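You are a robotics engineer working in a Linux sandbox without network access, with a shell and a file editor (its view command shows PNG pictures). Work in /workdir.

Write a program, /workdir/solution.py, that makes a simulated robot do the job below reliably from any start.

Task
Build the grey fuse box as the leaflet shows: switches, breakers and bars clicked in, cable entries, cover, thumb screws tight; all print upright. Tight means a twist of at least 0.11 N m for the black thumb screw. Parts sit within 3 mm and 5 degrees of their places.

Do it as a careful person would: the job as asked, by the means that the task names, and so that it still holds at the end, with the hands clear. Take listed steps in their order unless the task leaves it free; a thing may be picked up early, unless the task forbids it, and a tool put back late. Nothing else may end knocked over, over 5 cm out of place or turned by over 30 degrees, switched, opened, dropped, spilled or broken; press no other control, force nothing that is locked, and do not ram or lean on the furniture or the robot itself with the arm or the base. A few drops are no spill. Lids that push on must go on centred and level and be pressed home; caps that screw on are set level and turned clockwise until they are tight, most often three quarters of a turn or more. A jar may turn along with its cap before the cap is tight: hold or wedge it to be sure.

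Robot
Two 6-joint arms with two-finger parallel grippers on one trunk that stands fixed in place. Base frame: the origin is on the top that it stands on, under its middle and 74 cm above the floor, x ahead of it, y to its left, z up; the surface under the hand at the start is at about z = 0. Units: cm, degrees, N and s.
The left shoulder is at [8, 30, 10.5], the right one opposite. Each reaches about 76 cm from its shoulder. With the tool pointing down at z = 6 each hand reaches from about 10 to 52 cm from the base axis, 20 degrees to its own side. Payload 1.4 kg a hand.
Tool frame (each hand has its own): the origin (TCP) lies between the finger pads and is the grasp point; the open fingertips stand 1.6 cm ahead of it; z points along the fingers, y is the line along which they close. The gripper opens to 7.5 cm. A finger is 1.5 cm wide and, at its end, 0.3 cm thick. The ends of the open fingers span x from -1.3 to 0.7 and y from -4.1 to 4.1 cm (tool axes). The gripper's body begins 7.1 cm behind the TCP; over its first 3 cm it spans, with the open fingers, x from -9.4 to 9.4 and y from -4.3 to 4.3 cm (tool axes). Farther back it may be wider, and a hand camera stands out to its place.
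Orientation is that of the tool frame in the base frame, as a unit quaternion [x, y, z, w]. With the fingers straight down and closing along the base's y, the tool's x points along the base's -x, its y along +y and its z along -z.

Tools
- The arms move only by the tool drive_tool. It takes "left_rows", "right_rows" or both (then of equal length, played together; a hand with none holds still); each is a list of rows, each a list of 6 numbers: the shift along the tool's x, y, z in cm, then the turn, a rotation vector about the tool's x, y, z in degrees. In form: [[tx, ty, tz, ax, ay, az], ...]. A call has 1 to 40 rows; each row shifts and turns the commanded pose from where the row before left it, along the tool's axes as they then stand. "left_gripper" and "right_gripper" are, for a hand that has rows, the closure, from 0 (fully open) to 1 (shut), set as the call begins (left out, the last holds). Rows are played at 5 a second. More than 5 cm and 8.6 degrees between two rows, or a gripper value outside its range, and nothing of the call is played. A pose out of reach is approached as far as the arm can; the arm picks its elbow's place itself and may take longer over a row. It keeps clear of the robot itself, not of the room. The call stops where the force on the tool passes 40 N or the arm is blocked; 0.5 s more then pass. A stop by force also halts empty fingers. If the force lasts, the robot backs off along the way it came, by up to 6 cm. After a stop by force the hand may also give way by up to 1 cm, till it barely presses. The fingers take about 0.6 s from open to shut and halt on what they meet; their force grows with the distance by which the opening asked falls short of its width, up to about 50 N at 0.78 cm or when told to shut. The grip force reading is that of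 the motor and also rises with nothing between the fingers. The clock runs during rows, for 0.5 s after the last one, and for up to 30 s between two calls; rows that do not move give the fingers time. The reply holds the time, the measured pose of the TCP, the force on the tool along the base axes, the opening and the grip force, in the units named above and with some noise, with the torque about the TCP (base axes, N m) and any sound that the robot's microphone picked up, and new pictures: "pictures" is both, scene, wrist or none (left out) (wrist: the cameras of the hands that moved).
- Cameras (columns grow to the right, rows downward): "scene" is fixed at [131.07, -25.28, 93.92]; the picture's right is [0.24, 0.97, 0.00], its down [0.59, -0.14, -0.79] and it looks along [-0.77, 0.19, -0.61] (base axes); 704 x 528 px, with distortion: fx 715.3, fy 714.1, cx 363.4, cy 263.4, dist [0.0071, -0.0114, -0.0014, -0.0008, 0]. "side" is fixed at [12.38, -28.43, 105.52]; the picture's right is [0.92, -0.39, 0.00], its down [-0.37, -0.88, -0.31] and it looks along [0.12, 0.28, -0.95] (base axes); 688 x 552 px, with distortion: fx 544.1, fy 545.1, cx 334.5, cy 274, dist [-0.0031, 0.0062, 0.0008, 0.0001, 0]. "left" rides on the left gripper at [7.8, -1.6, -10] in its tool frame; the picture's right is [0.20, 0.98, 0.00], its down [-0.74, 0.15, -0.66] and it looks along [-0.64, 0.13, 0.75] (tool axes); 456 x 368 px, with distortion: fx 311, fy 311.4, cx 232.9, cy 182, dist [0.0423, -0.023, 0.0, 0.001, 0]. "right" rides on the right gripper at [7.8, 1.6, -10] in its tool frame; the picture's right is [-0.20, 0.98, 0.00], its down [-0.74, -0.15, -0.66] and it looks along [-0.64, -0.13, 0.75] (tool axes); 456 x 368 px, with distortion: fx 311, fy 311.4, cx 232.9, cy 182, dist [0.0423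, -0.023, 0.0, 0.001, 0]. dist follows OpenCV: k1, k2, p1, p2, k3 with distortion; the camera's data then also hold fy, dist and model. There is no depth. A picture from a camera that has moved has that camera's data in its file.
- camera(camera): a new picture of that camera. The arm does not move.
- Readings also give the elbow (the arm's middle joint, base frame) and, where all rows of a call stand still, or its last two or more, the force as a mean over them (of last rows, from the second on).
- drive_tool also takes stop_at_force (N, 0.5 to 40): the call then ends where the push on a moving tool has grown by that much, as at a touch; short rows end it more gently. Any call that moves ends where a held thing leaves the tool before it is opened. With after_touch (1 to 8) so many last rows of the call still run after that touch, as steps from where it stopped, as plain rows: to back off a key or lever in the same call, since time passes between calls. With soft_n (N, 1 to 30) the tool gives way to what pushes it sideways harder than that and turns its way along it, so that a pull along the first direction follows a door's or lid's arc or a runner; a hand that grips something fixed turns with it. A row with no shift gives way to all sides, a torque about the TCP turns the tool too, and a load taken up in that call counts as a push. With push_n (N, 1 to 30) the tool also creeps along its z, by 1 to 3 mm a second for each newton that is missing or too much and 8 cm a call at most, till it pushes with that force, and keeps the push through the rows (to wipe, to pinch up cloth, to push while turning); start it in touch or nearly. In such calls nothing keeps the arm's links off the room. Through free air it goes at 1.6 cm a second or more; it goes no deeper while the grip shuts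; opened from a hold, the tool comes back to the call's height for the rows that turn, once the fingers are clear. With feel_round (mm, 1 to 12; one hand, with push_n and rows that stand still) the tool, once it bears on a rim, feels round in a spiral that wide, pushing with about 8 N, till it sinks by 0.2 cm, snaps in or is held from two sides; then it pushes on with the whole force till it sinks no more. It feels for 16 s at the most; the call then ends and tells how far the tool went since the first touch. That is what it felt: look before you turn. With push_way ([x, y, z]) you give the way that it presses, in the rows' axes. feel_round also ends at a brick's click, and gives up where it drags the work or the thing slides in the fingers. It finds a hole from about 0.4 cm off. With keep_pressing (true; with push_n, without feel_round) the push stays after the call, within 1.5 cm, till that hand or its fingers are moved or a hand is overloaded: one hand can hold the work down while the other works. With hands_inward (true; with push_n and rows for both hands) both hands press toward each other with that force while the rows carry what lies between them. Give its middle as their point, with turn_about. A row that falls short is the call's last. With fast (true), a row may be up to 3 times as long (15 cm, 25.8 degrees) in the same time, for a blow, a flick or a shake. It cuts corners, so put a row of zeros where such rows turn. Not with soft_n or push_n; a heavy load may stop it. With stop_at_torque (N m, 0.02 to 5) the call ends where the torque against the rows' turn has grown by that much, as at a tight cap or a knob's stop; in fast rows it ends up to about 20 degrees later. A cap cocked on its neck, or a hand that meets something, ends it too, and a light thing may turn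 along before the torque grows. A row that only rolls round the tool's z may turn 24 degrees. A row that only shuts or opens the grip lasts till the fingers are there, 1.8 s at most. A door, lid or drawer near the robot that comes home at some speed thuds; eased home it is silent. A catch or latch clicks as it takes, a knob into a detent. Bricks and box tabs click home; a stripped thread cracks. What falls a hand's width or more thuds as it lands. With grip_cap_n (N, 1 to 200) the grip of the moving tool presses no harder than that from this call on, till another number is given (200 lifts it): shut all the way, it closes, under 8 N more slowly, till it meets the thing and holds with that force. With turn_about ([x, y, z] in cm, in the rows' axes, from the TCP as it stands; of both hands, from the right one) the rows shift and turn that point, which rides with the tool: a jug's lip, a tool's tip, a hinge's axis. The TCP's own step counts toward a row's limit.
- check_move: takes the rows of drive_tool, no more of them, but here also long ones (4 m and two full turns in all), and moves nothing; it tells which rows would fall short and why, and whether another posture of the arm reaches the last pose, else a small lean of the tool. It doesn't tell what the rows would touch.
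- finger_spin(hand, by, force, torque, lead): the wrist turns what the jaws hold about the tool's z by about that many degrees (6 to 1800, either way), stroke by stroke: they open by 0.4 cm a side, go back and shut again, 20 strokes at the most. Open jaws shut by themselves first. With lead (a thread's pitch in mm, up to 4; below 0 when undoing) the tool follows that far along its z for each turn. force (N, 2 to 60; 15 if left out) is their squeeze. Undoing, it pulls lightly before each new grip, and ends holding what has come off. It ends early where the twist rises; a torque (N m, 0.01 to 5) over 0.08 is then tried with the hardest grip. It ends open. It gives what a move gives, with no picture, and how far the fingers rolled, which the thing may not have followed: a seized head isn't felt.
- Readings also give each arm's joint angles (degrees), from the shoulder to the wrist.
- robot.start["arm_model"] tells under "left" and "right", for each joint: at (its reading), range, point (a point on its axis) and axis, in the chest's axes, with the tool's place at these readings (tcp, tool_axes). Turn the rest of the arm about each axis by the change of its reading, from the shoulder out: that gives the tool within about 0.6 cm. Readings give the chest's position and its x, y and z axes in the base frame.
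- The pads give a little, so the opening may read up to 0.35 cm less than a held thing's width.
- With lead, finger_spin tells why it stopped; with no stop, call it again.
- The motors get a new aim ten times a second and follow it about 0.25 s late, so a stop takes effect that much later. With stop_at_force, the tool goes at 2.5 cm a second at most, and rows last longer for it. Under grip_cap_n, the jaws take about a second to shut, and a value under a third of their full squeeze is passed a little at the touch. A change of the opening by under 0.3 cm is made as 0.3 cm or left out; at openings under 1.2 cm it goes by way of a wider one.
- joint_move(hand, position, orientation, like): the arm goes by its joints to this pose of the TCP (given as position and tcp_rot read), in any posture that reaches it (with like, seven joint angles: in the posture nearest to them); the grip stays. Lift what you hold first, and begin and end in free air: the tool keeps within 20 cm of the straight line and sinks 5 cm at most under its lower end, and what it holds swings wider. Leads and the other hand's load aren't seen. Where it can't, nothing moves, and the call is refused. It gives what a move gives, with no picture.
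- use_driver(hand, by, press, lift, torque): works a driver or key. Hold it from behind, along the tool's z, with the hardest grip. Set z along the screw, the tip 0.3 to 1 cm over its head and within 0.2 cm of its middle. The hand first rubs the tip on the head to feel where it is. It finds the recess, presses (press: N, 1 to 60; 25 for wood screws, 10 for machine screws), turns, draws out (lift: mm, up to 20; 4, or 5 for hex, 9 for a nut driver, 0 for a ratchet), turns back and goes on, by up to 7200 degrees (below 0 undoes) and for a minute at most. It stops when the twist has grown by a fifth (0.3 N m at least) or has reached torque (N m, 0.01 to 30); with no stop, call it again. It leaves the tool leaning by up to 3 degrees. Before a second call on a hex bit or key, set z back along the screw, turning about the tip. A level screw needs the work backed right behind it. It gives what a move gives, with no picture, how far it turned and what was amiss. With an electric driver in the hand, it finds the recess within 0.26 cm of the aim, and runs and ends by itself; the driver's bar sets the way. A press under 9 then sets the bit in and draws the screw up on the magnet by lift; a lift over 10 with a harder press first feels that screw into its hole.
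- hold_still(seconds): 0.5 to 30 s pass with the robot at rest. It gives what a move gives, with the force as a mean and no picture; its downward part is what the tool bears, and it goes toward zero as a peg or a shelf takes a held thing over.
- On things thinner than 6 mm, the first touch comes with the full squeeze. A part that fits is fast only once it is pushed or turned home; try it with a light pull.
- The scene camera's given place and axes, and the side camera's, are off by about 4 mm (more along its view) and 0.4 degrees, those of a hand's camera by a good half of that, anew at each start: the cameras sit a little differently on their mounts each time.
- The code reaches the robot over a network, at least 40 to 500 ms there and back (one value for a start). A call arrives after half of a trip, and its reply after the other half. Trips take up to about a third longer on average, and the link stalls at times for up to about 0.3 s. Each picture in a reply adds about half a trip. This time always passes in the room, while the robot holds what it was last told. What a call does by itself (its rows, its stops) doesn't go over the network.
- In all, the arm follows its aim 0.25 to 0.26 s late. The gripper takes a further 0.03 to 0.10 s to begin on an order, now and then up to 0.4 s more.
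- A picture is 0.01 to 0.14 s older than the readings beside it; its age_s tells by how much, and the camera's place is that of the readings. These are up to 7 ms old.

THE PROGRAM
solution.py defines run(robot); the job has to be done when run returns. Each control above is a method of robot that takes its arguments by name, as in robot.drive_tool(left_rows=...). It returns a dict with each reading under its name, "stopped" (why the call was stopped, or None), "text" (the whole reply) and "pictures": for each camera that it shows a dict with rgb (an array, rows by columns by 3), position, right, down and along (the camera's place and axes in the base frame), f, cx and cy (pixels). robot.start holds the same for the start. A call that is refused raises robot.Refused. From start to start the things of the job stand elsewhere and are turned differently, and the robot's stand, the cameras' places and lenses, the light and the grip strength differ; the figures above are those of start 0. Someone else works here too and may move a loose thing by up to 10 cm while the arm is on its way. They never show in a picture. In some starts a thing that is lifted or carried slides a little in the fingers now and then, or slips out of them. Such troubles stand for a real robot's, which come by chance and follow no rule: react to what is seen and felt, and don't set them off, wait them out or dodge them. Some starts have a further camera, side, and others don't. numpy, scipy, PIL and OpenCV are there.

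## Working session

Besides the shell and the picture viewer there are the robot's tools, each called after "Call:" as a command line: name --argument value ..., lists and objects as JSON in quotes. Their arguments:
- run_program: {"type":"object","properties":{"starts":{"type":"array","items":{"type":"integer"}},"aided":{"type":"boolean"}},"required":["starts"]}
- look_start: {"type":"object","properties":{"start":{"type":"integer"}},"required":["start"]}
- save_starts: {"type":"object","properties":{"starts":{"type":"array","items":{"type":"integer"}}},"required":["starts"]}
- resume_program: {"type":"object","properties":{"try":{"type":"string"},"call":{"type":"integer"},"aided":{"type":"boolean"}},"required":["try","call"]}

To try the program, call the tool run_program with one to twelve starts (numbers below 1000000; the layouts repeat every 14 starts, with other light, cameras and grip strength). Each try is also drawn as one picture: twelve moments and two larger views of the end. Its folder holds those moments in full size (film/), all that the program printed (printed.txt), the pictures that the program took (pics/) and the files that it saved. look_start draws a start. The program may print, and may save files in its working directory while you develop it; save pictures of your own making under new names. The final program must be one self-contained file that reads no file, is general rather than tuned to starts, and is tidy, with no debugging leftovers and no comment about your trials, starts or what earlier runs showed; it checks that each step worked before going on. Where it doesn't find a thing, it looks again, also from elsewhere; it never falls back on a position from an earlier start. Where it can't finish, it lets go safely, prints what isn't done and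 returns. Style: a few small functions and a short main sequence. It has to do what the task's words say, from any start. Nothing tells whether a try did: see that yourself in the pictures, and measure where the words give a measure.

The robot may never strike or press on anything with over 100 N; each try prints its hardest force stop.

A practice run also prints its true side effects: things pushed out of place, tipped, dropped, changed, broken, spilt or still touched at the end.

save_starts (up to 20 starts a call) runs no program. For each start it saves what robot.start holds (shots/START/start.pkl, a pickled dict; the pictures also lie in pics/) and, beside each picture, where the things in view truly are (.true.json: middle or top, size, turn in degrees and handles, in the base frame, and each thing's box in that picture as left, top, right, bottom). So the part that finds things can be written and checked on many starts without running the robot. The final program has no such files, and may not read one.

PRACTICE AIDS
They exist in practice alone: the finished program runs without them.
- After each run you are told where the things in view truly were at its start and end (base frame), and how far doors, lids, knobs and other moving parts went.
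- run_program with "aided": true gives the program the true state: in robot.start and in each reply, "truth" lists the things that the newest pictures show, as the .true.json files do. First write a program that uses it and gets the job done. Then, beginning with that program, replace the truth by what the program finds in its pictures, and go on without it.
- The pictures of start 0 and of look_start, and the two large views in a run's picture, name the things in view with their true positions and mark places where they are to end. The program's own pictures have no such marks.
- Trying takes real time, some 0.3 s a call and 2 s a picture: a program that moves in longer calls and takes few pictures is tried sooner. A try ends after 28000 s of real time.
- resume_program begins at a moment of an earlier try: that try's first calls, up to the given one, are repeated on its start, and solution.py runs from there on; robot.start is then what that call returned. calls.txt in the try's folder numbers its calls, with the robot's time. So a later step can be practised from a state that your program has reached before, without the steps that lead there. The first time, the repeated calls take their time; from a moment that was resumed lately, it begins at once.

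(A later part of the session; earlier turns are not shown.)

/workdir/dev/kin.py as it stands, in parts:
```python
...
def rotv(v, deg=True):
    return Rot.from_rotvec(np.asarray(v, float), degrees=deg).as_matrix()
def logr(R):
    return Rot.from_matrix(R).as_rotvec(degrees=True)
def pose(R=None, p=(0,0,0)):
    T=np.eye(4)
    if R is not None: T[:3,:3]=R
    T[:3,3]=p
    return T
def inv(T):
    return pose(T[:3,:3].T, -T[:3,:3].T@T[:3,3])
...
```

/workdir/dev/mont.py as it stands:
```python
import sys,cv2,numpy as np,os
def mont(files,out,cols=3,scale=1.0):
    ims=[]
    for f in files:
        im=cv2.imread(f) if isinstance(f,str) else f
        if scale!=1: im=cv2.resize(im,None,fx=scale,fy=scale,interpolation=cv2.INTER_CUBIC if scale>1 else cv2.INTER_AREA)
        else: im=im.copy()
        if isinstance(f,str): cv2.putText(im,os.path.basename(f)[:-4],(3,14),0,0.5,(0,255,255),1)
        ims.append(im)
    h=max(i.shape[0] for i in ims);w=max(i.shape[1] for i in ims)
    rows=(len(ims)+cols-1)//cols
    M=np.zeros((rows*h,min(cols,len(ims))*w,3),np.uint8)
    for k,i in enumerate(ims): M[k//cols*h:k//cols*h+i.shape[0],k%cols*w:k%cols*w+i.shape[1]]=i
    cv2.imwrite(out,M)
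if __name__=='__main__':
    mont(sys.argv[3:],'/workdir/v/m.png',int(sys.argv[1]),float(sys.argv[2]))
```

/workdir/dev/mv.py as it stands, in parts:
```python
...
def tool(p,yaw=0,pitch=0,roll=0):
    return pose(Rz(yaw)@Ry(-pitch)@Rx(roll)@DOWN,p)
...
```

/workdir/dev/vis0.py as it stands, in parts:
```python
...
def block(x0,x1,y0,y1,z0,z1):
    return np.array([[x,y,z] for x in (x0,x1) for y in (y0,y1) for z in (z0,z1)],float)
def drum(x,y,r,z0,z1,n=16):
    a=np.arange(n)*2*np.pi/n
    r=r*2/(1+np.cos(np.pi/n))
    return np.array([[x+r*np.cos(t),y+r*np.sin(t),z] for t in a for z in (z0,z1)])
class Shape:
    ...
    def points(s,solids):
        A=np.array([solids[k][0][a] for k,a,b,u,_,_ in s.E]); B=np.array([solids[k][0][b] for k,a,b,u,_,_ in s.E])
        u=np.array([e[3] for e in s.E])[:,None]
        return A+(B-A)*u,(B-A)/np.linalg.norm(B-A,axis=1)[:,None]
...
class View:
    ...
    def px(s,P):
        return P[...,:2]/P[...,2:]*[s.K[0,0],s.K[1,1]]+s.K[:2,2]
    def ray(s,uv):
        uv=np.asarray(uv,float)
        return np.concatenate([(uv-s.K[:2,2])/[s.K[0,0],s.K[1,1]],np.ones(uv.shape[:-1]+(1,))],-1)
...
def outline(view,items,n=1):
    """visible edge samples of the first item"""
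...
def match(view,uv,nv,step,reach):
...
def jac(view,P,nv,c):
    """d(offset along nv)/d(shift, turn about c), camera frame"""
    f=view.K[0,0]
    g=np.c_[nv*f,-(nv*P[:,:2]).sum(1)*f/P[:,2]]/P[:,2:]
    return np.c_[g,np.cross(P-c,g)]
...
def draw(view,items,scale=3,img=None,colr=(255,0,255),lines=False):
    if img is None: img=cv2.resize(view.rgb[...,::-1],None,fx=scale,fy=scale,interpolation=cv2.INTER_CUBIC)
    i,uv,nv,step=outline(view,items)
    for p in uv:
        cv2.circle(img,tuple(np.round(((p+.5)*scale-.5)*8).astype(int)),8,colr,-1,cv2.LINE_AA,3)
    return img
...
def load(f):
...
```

View /workdir/v/m.png

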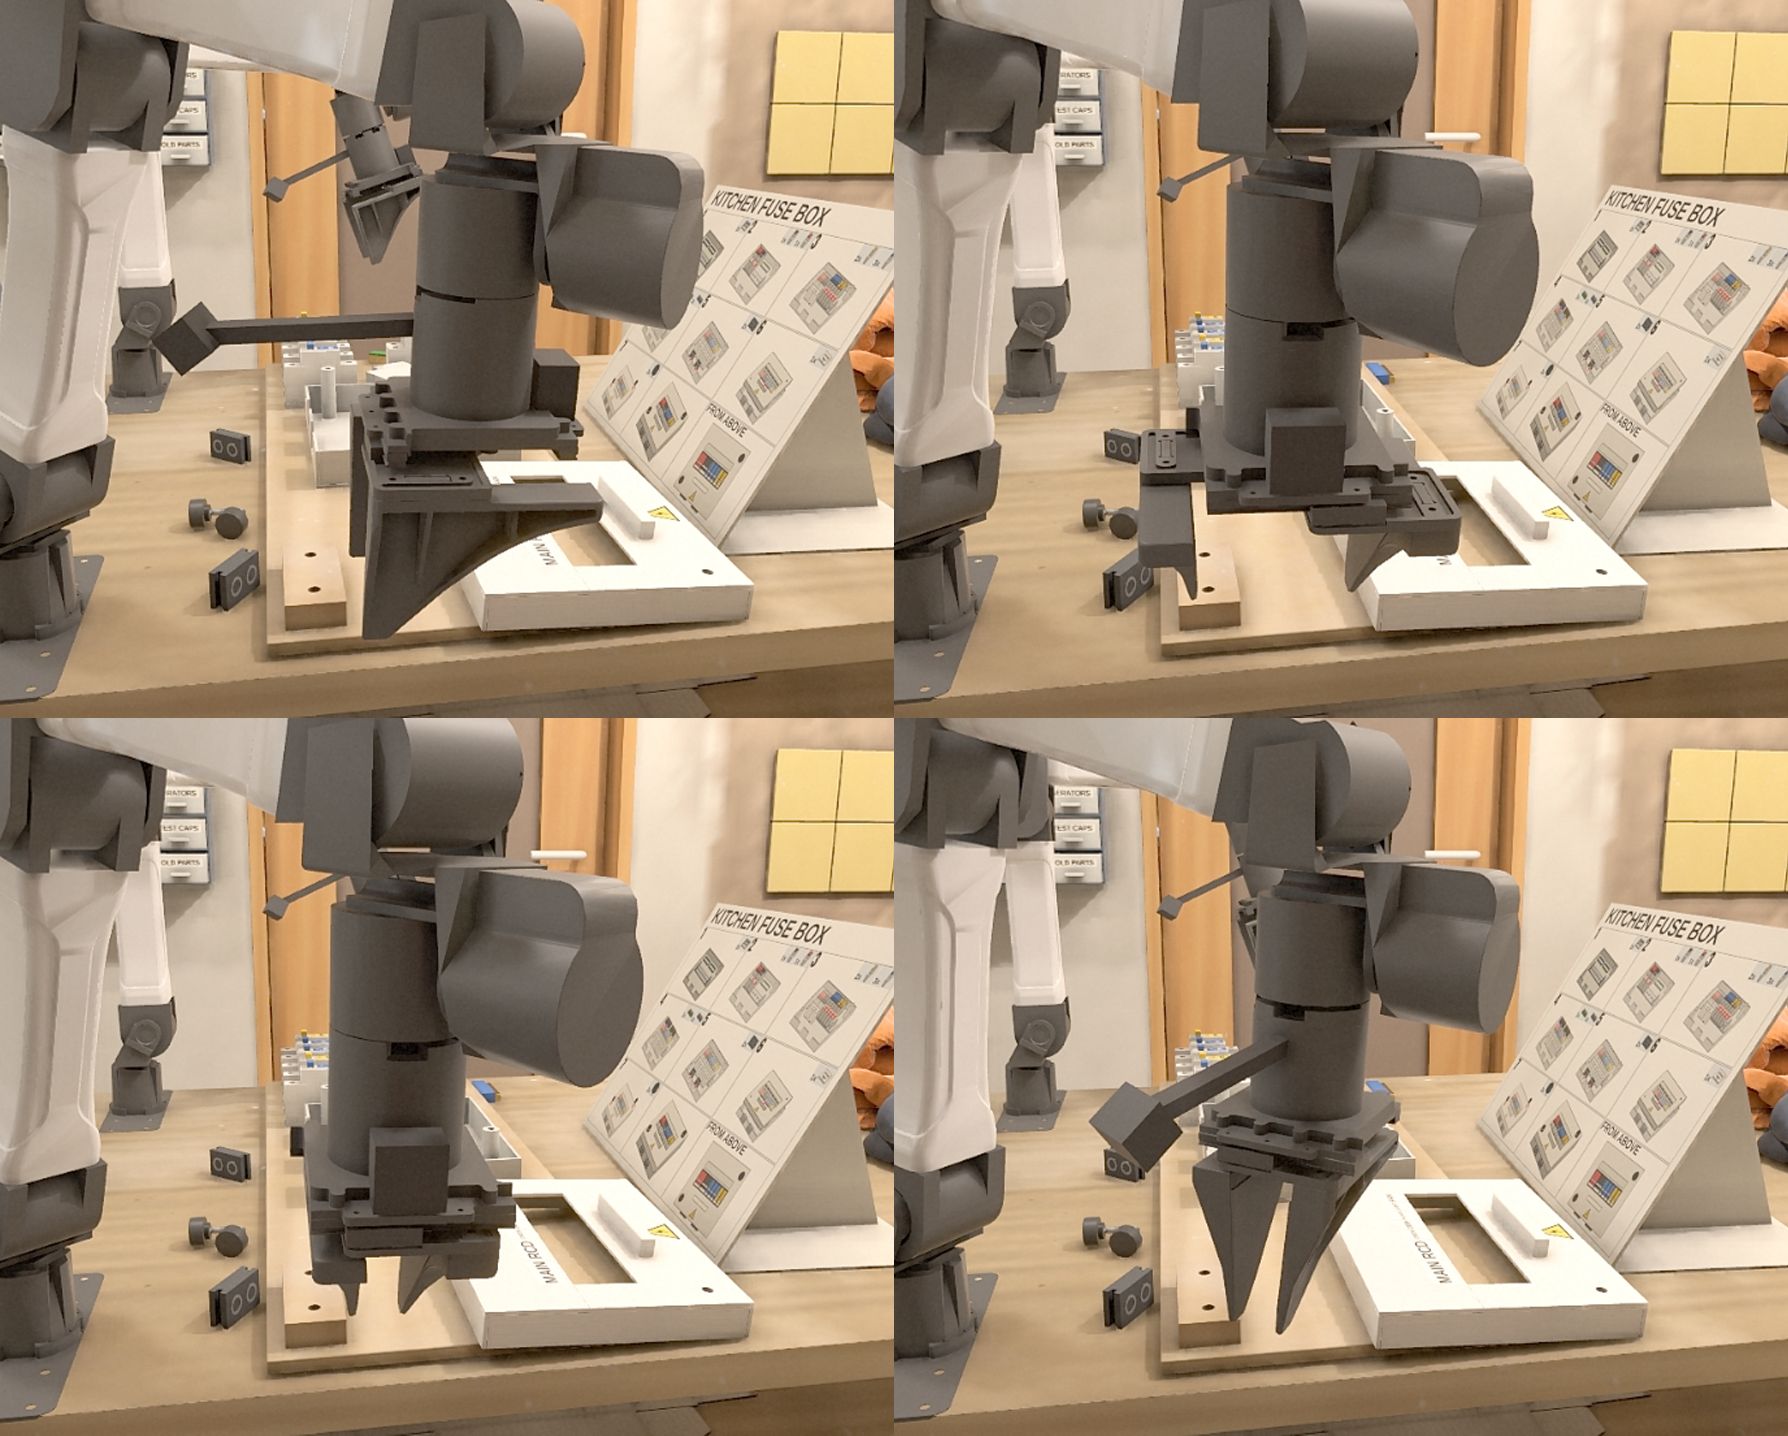

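```bash
cd /workdir/dev; head -12 ../runs/006_start2/log.txt | cut -c1-150; python3 -c "
from vis0 import *
from mv import tool
import pickle
from mont import mont
np.set_printoptions(precision=2,suppress=True)
def bp(n,yaw,pts,ax,off):
    r=pickle.load(open(f'../runs/006_start2/g{n}.pkl','rb')); v=View(r['pictures']['side'])
    C=inv(tool([27,-52,12],yaw,0))@v.T
    for name,u,val in pts:
        d=C[:3,:3]@v.ray((np.array(u)-off)/1.3); print(name,C[:3,3]+d*(val-C[ax,3])/d[ax])
bp(1,0,[('tip0',(362,637),-3.9),('tip1',(388,637),-3.9),('edge',(430,603),-3.9),('edge2',(500,556),-3.9),('edge3',(560,533),-4.5),('end',(602,520),-6),('endtop',(600,496),-6),('topfront',(372,500),-6.2),('cam0',(152,340),1),('cam1',(182,376),1),('cam2',(217,338),1),('cam3',(200,302),1),('stick',(300,340),1),('base0',(365,445),-4),('base1',(575,440),-4),('cyl0',(413,380),0),('cyl1',(533,380),0),('j5',(672,328),-2),('j5b',(703,230),0)],1,(0,0))
print()
bp(2,-90,[('tipL',(1194,599),-.3),('tipR',(1352,591),-.3),('Lbar0',(1138,562),-9.4),('Lbar1',(1196,566),-9.4),('Rbar0',(1410,555),-9.4),('Rbar1',(1461,550),-9.4),('Lpl',(1140,440),-1)],0,(894,0))
fs=['w%02d'%i for i in (6,7,8,9,10,12,13,15,17)]
ims=[(255*(load('../runs/006_start2/'+f+'.pkl').rgb[...,::-1]/255.)**0.6).astype(np.uint8) for f in fs]
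mont(ims,'../v/m.png',3,1.3)
"
```

```text
left cmd [36. 30. 18.] err [-0.04 -0.13 -0.05] [0.  0.3 0. ] q [ 0.3 -1.5 93.4 68.3 90.1  0.3] F [5.9, -1.5, 4.1] w 7.5 t 1.6 None
right cmd [ 30. -30.  16.] err [-0.15  0.18 -0.09] [0.22 0.64 0.12] q [ 0.3 -1.2 97.4 79.5 89.9  0.2] F [2.2, 1.1, 1.1] w 7.5 t 3.3 None
True
right cmd [ 27. -52.  12.] err [-0.11  0.19  0.05] [-0.23  0.    0.11] q [-40.7  13.4  90.6  75.9  90.1 -40.8] t 5.6 None
taken
True
right cmd [ 27. -52.  12.] err [0.06 0.04 0.04] [-0.24 -0.08  0.32] q [-51.3  14.1  89.7  76.   90.   38.4] t 9.5 None
taken
True
right cmd [ 27. -52.  12.] err [-0.01  0.06  0.01] [ 0.   -0.16  0.32] q [-51.4  14.1  89.8  76.   90.   38.3] t 11.7 None
taken
True
tip0 [ 0.56 -3.9   0.67]
tip1 [-0.57 -3.9   0.77]
edge [-2.42 -3.9  -0.68]
edge2 [-5.51 -3.9  -2.63]
edge3 [-7.99 -4.5  -3.78]
end [-9.31 -6.   -4.9 ]
endtop [-9.18 -6.   -5.97]
topfront [ 0.26 -6.2  -6.49]
cam0 [  9.09   1.   -11.7 ]
cam1 [  7.91   1.   -10.03]
cam2 [  6.31   1.   -11.69]
cam3 [  6.95   1.   -13.32]
stick [  2.67   1.   -11.47]
base0 [ 0.29 -4.   -8.04]
base1 [-8.68 -4.   -7.77]
cyl0 [-2.29  0.   -9.66]
cyl1 [-7.88  0.   -9.42]
j5 [-13.65  -2.   -12.06]
j5b [-15.76   0.   -16.17]

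tipL [-0.3  -3.09  0.49]
tipR [-0.3   4.36  0.71]
Lbar0 [-9.4  -5.16 -5.72]
Lbar1 [-9.4  -3.13 -5.41]
Rbar0 [-9.4   4.77 -5.23]
Rbar1 [-9.4   6.75 -5.28]
Lpl [-1.   -5.18 -7.55]
```

View /workdir/v/m.png

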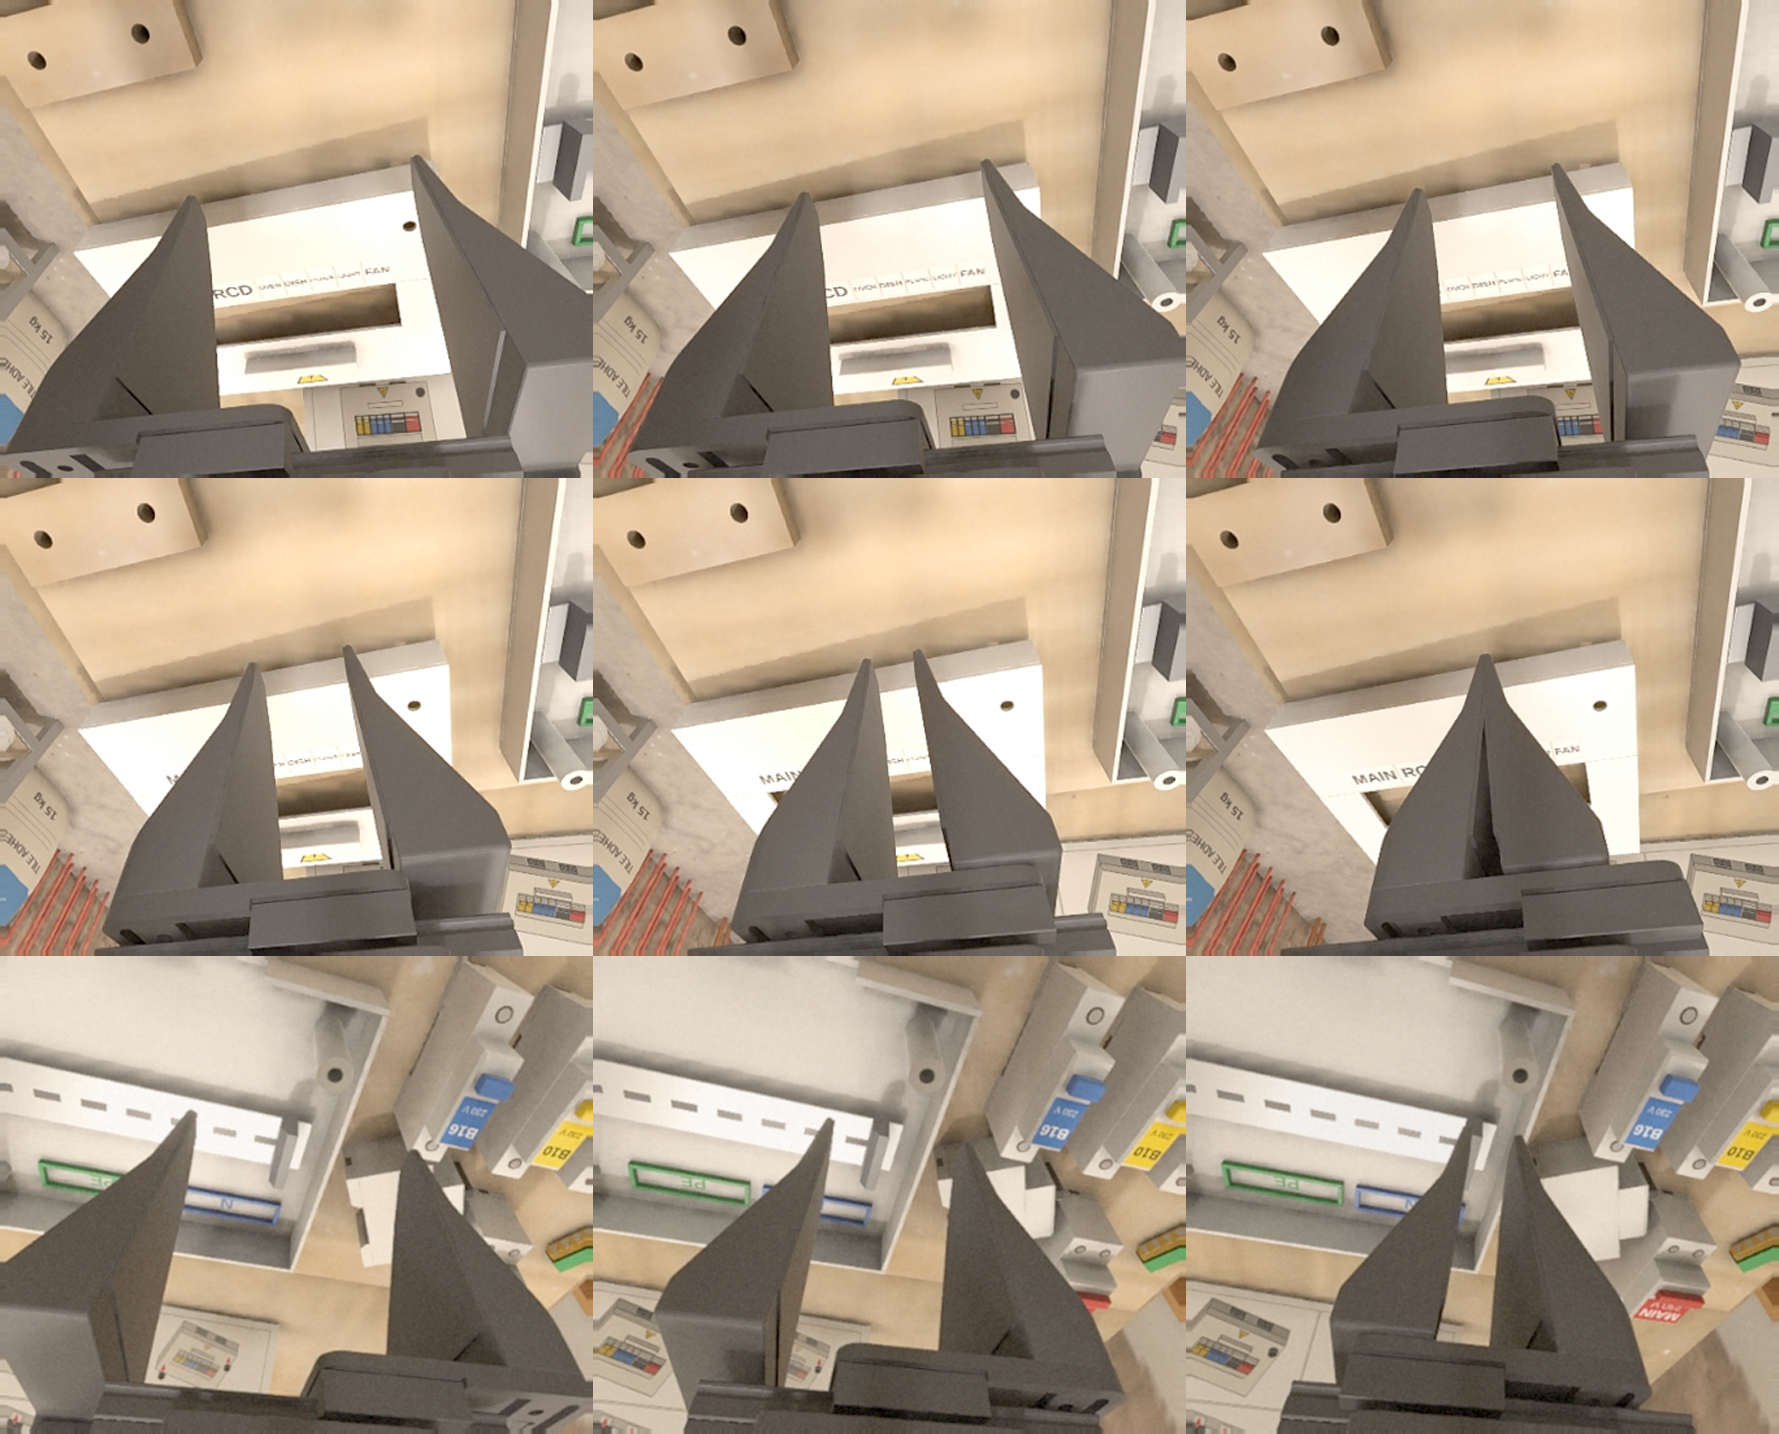

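```bash
cd /workdir/dev; cat > models0.py <<'EOF'
from vis0 import *
from types import SimpleNamespace as NS
GREY=(190,188,180);DARK=(70,70,70);BLACK=(38,38,38);WHITE=(235,230,215);STEEL=(225,225,225)
BLUE=(50,100,200);GREEN=(45,135,55);YELLOW=(230,185,35);RED=(200,40,40);BRASS=(210,150,40)
def prism_x(x0,x1,yz): return np.array([[x,y,z] for x in (x0,x1) for y,z in yz],float)
def prism_y(y0,y1,xz): return np.array([[x,y,z] for y in (y0,y1) for x,z in xz],float)
PB=dict(H=3.55,t=.25,fl=.3,px=9.5,py=7,pr=.8,hr=.3,c0=2.2,c1=5.8,cz=.8,s0=.4,s1=8.1,sy0=5.5,sy1=7.6,sz=.8,st=.3,so=-1.5,d=2.5,dl=.7,dw=.25,rz=1.4,rl=10,rw=1.75,e0=8.15,e1=8.95,ew=2.0,ez=4.2,ec=.35,ez1=3.4)
def box(p):
    p=NS(**p); X,Y=11.5,9.5
    S=[(block(-X+p.t,X-p.t,-Y+p.t,Y-p.t,0,p.fl),GREY),(block(-X,X,Y-p.t,Y,0,p.H),GREY),(block(-p.c0,p.c0,-Y,-Y+p.t,0,p.H),GREY),(block(-p.rl,p.rl,-p.rw,p.rw,p.rz-.1,p.rz),STEEL)]
    for s,c in ((-1,BLUE),(1,GREEN)):
        S+=[(block(s*X,s*(X-p.t),-Y+p.t,Y-p.t,0,p.H),GREY),(block(s*p.c1,s*X,-Y,-Y+p.t,0,p.H),GREY),(block(s*p.c0,s*p.c1,-Y,-Y+p.t,0,p.cz),GREY),
            (drum(s*p.px,s*p.py,p.pr,p.fl,6,12),GREY),(drum(s*p.px,s*p.py,p.hr,5.9,6.01,8),BLACK),
            (prism_y(-p.ew,p.ew,[(s*p.e0,p.rz),(s*p.e1,p.rz),(s*p.e1,p.ez),(s*(p.e0+p.ec),p.ez),(s*p.e0,p.ez1)]),(100,100,100))]
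        a,b=p.so+s*p.s0,p.so+s*p.s1
        S+=[(block(a,b,p.sy0,p.sy0+p.st,p.fl,p.sz),c),(block(a,b,p.sy1-p.st,p.sy1,p.fl,p.sz),c),(block(a,a+s*p.st,p.sy0+p.st,p.sy1-p.st,p.fl,p.sz),c),(block(b-s*p.st,b,p.sy0+p.st,p.sy1-p.st,p.fl,p.sz),c)]
    S+=[(block(k*p.d-p.dl,k*p.d+p.dl,-p.dw,p.dw,p.rz-.05,p.rz+.01),(90,85,80)) for k in range(-3,4)]
    return S
PF=dict(xf=.6,xb=-.6,t0=.25,zt=1.6,z1=-.6,i1=.07,o1=.75,x1=-2.5,z2=-4.6,i2=.25,o2=2.3,x2=-8.0,z3=-3.2,z4=-6.2,o4=2.4)
def fingers(p,w):
    p=NS(**p); S=[]
    for s in (-1,1):
        def V(L): return np.array([[x,s*(w/2+y),z] for x,y,z in L],float)
        inner=lambda z:p.i2*(p.zt-z)/6.2
        ring=[(p.xf,inner(p.z1),p.z1),(p.xf,p.o1,p.z1),(p.x1,inner(p.z1),p.z1),(p.x1,p.o1,p.z1)]
        S.append((V([(p.xf,0,p.zt),(p.xf,p.t0,p.zt),(p.xb,0,p.zt),(p.xb,p.t0,p.zt)]+ring),BLACK))
        ring2=[(p.xf,inner(p.z2),p.z2),(p.xf,p.o2,p.z2),(p.x2,inner(p.z2),p.z2),(p.x2,p.o2,p.z2)]
        S.append((V(ring+ring2),BLACK))
        S.append((V(ring2+[(p.xf,inner(p.z4),p.z4),(p.xf,p.o4,p.z4),(-9.4,inner(p.z4),p.z4),(-9.4,p.o4,p.z4)]),BLACK))
    S.append((block(-9,.6,-6,6,-8,-6.3),BLACK))
    return S
PM=dict(L=4.2,sh=4.6,nw=2.25,nz=6.9,cw=1.8,cz=.7,cc=.3,tx=.25,ty0=-1.6,ty1=-.8,tz=7.6,ly0=-.7,ly1=2.2,lx=.1,sy=3.2,sr=.33)
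def module(p,W,c):
    p=NS(**p); w=W/2
    S=[(block(-w,w,-p.L,p.L,p.cz,p.sh),GREY),(block(-w,w,-p.nw,p.nw,p.sh,p.nz),GREY),(block(-w+p.tx,w-p.tx,p.ty0,p.ty1,p.nz,p.tz),c),(block(-w+p.lx,w-p.lx,p.ly0,p.ly1,p.nz-.1,p.nz+.01),c)]
    for s in (-1,1):
        S.append((prism_x(-w,w,[(s*p.L,0),(s*p.L,p.cz),(s*p.cw,p.cz),(s*p.cw,p.cc),(s*(p.cw+p.cc),0)]),GREY))
    return S
PR=dict(h=1.6,bl=3.35,bw=.4,bz=2.4)
def bar(p,c):
    p=NS(**p)
    return [(block(-3.5,3.5,-.7,.7,0,p.h),c),(block(-p.bl,p.bl,-p.bw,p.bw,p.h,p.bz),BRASS)]
PE=dict(g=.22,c=1.75,L=2.2,W=.7)
def entry(p):
    p=NS(**p)
    return [(block(-p.L,p.L,-p.W,-p.g,0,2.8),BLACK),(block(-p.L,p.L,p.g,p.W,0,2.8),BLACK),(block(-p.c,p.c,-p.g,p.g,0,2.8),BLACK)]
PS=dict(r=1.2,z1=2.0,rc=.65,z0=1.6,rs=.25,top=3.1)
def screw(p):
    p=NS(**p)
    return [(drum(0,0,p.r,p.z1,p.top),BLACK),(drum(0,0,p.rc,p.z0,p.z1,12),BLACK),(drum(0,0,p.rs,0,p.z0,8),(110,110,105))]
PC=dict(H=2.8,wx=8.3,wy0=-2.4,wy1=2.4,t=.25,hx=3.5,hy0=-5,hy1=-4,hz=4.3,hr=.33,tw=1.3,ty0=-8.5,ty1=-6.2)
def cover(p):
    p=NS(**p); X,Y=11.5,9.5; z=p.H-p.t
    S=[(block(-X,X,-Y,p.wy0,z,p.H),WHITE),(block(-X,X,p.wy1,Y,z,p.H),WHITE),(block(-p.hx,p.hx,p.hy0,p.hy1,p.H,p.hz),WHITE),(np.array([[x,y,h] for x,y in ((-p.tw,p.ty0),(p.tw,p.ty0),(0,p.ty1)) for h in (p.H-.1,p.H+.01)]),(150,120,25))]
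    for s in (-1,1):
        S+=[(block(s*p.wx,s*X,p.wy0,p.wy1,z,p.H),WHITE),(block(s*X,s*(X-.25),-Y,Y,0,z),WHITE),(block(-X+.25,X-.25,s*Y,s*(Y-.25),0,z),WHITE),(drum(s*9.5,s*7,p.hr,p.H-.1,p.H+.01,8),BLACK)]
    return S
def search(view,items,span=40,keep=3):
    """best image shifts of the first item's outline"""
    i,uv,nv,step=outline(view,items)
    if len(i)<8: return []
    if not hasattr(view,'maps'):
        f=cv2.GaussianBlur(view.feat,(0,0),0.8)
        gx,gy=cv2.Sobel(f,-1,1,0)/4,cv2.Sobel(f,-1,0,1)/4
        view.maps=[]
        for a in np.arange(8)*np.pi/8:
            r=np.maximum(np.abs(gx*np.cos(a)+gy*np.sin(a)).sum(2)-np.abs(gy*np.cos(a)-gx*np.sin(a)).sum(2)-.03,0)
            r=cv2.GaussianBlur(cv2.dilate((r/(r+.1)).astype(np.float32),np.ones((3,3))),(0,0),1.5)
            view.maps.append(np.pad(r,100,constant_values=r.mean()))
    k=np.round(np.arctan2(nv[:,1],nv[:,0])/np.pi*8).astype(int)%8
    U=np.round(uv).astype(int)+100; acc=0
    for j in range(0,len(U),1+len(U)//300):
        acc=acc+view.maps[k[j]][U[j,1]-span:U[j,1]+span+1:2,U[j,0]-span:U[j,0]+span+1:2]
    acc=acc/len(range(0,len(U),1+len(U)//300))
    ys,xs=np.nonzero(acc==cv2.dilate(acc,np.ones((7,7))))
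    o=np.argsort(-acc[ys,xs])[:keep]
    S,T=items[0]; c=T[:3,:3]@S.pts[i].mean(0)+T[:3,3]; out=[]
    for y,x in zip(ys[o],xs[o]):
        d=view.ray(view.px(c)+[2*x-span,2*y-span]); ax=np.cross(c/np.linalg.norm(c),d/np.linalg.norm(d))
        out.append((float(acc[y,x]),pose(rotv(ax,False))@T))
    return out
def bundle(make,P,obs,iters=8,fixed=(),psig=0.5,verbose=True,reaches=None):
    """obs: list of NS(view, key, T (object in camera), others, arg, T0, sig); equal keys share a pose"""
    P=dict(P); P0=dict(P); names=[k for k in P if k not in fixed]
    for it in range(iters):
        reach=(reaches or [6,4,3,3,2,2,2,2,2,2,2,2])[it]
        cache={}; keys={}
        for o in obs: keys.setdefault(o.key,len(keys))
        n=len(names); N=n+6*len(keys); A=np.zeros((N,N)); b=np.zeros(N); rs=[]
        for o in obs:
            if o.arg not in cache:
                S=Shape(make(P,*o.arg))
                cache[o.arg]=(S,np.stack([(S.points(make({**P,k:P[k]+1e-3},*o.arg))[0]-S.pts)/1e-3 for k in names],-1))
            S,D=cache[o.arg]; o.S=S
            i,uv,nv,step=outline(o.view,[(S,o.T)]+o.others)
            if len(i)<8: o.score=0; continue
            off,w=match(o.view,uv,nv,step,reach)
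            o.score=float((w*(np.abs(off)<1)).mean())
            w=w/(1+(off/(.25*reach))**2)**2
            Pc=S.pts[i]@o.T[:3,:3].T+o.T[:3,3]
            Jp=jac(o.view,Pc,nv,o.T[:3,3])
            J=np.c_[np.einsum('ni,ij,njk->nk',Jp[:,:3],o.T[:3,:3],D[i]),Jp]
            ix=np.r_[np.arange(n),n+6*keys[o.key]+np.arange(6)]
            A[np.ix_(ix,ix)]+=J.T@(J*w[:,None]); b[ix]+=J.T@(w*off); rs.append(off[w>.2])
        A[:n,:n]+=np.eye(n)*4/psig**2; b[:n]+=4/psig**2*np.array([P0[k]-P[k] for k in names])
        done=set()
        for o in obs:
            if o.key in done: continue
            done.add(o.key); ix=n+6*keys[o.key]+np.arange(6)
            W=4*np.r_[[1/o.sig[0]]*3,[1/np.radians(o.sig[1])]*3]**2
            A[ix,ix]+=W; b[ix]+=W*np.r_[o.T0[:3,3]-o.T[:3,3],np.radians(logr(o.T0[:3,:3]@o.T[:3,:3].T))]
        d=np.linalg.solve(A,b)
        for k,x in zip(names,d): P[k]+=x
        for o in obs:
            e=d[n+6*keys[o.key]:][:6]; o.T=pose(rotv(e[3:],False)@o.T[:3,:3],o.T[:3,3]+e[:3])
    if verbose: print('rms',np.concatenate(rs).std(),'score',np.mean([o.score for o in obs]),len(obs),{k:round(float(v),2) for k,v in P.items()})
    return P
EOF
cat > fitfing.py <<'EOF'
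from models0 import *
import pickle,glob
from mont import mont
from mv import mount
np.set_printoptions(precision=2,suppress=True,linewidth=200)
obs=[]
def add(v,key):
    T=inv(v.T)@v.tcp
    obs.append(NS(view=v,key=key,T=T.copy(),T0=T,others=[],arg=(round(v.width,2),),sig=(.06,.06)))
for s in range(14):
    r=pickle.load(open(f'../shots/{s}/start.pkl','rb'))
    for side in ('left','right'):
        v=View(r['pictures'][side]); v.tcp=pose(Rot.from_quat(r[side+'_tcp_rot']).as_matrix(), r[side+'_position']); v.width=r[side+'_gripper_width']
        add(v,(s,side))
for f in sorted(glob.glob('../runs/006_start2/w*.pkl')):
    v=load(f); add(v,(2,v.side))
    o=[o for o in obs if o.key==(2,v.side)][0]; obs[-1].T=o.T.copy(); obs[-1].T0=o.T0
P=bundle(fingers,PF,obs,10,reaches=[16,12,10,8,6,4,3,3,2,2],fixed=('zt','z3'))
for o in obs[:28]: print(o.key,(inv(o.T)-inv(o.T0))[:3,3],logr(o.T0[:3,:3]@o.T[:3,:3].T),round(o.score,2))
mont([draw(o.view,[(o.S,o.T)],2)[160:] for o in [obs[0],obs[3],obs[30],obs[33],obs[38],obs[41]]],'../v/m.png',2)
EOF
time python3 fitfing.py
```

```text
rms 0.2574730573066317 score 0.4075997980932395 42 {'xf': 0.62, 'xb': -0.51, 't0': 0.26, 'zt': 1.6, 'z1': -1.11, 'i1': 0.07, 'o1': 0.74, 'x1': -3.02, 'z2': -4.94, 'i2': 0.27, 'o2': 2.33, 'x2': -6.31, 'z3': -3.2, 'z4': -6.3, 'o4': 2.31}
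(0, 'left') [-0.01 -0.04 -0.  ] [ 0. -0.  0.] 0.53
(0, 'right') [-0.14  0.18 -0.03] [ 0.01  0.01 -0.01] 0.5
(1, 'left') [-0.03 -0.19 -0.  ] [-0.   -0.    0.01] 0.26
(1, 'right') [-0.    0.02 -0.  ] [-0. -0. -0.] 0.1
(2, 'left') [ 0.06 -0.11 -0.15] [ 0.01 -0.01  0.  ] 0.5
(2, 'right') [ 0.03  0.11 -0.08] [ 0.01  0.02 -0.01] 0.56
(3, 'left') [-0.05  0.08  0.  ] [ 0.   -0.   -0.01] 0.43
(3, 'right') [-0.06  0.05 -0.05] [0. 0. 0.] 0.32
(4, 'left') [-0.03  0.01 -0.04] [ 0. -0. -0.] 0.17
(4, 'right') [0.02 0.01 0.03] [-0.  0.  0.] 0.17
(5, 'left') [ 0.13 -0.05  0.09] [-0.01  0.    0.  ] 0.4
(5, 'right') [-0.06  0.18 -0.02] [-0.    0.   -0.01] 0.26
(6, 'left') [ 0.13 -0.12  0.03] [-0.01 -0.    0.  ] 0.53
(6, 'right') [-0.09 -0.01 -0.02] [ 0. -0. -0.] 0.34
(7, 'left') [0.03 0.14 0.01] [-0.    0.   -0.01] 0.42
(7, 'right') [ 0.08 -0.05  0.01] [-0. -0.  0.] 0.57
(8, 'left') [-0.11 -0.09 -0.04] [ 0.   -0.    0.01] 0.15
(8, 'right') [ 0.03 -0.02  0.03] [-0.  0.  0.] 0.24
(9, 'left') [ 0.01 -0.17 -0.01] [ 0.   -0.    0.01] 0.53
(9, 'right') [-0.07  0.26  0.  ] [ 0.    0.   -0.02] 0.52
(10, 'left') [ 0.13 -0.01  0.03] [-0.  0. -0.] 0.54
(10, 'right') [-0.12  0.27 -0.05] [ 0.01  0.   -0.02] 0.43
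(11, 'left') [ 0.02 -0.15  0.01] [-0.   -0.    0.01] 0.23
(11, 'right') [-0.03 -0.04 -0.04] [ 0.  0. -0.] 0.6
(12, 'left') [ 0.   -0.07  0.01] [-0. -0.  0.] 0.15
(12, 'right') [-0.03  0.08  0.01] [ 0.  0. -0.] 0.58
(13, 'left') [-0.08  0.03 -0.03] [ 0.01 -0.   -0.  ] 0.15
(13, 'right') [0.02 0.04 0.01] [-0. -0. -0.] 0.09
real	0m3.309s
user	0m3.184s
sys	0m0.229s
```

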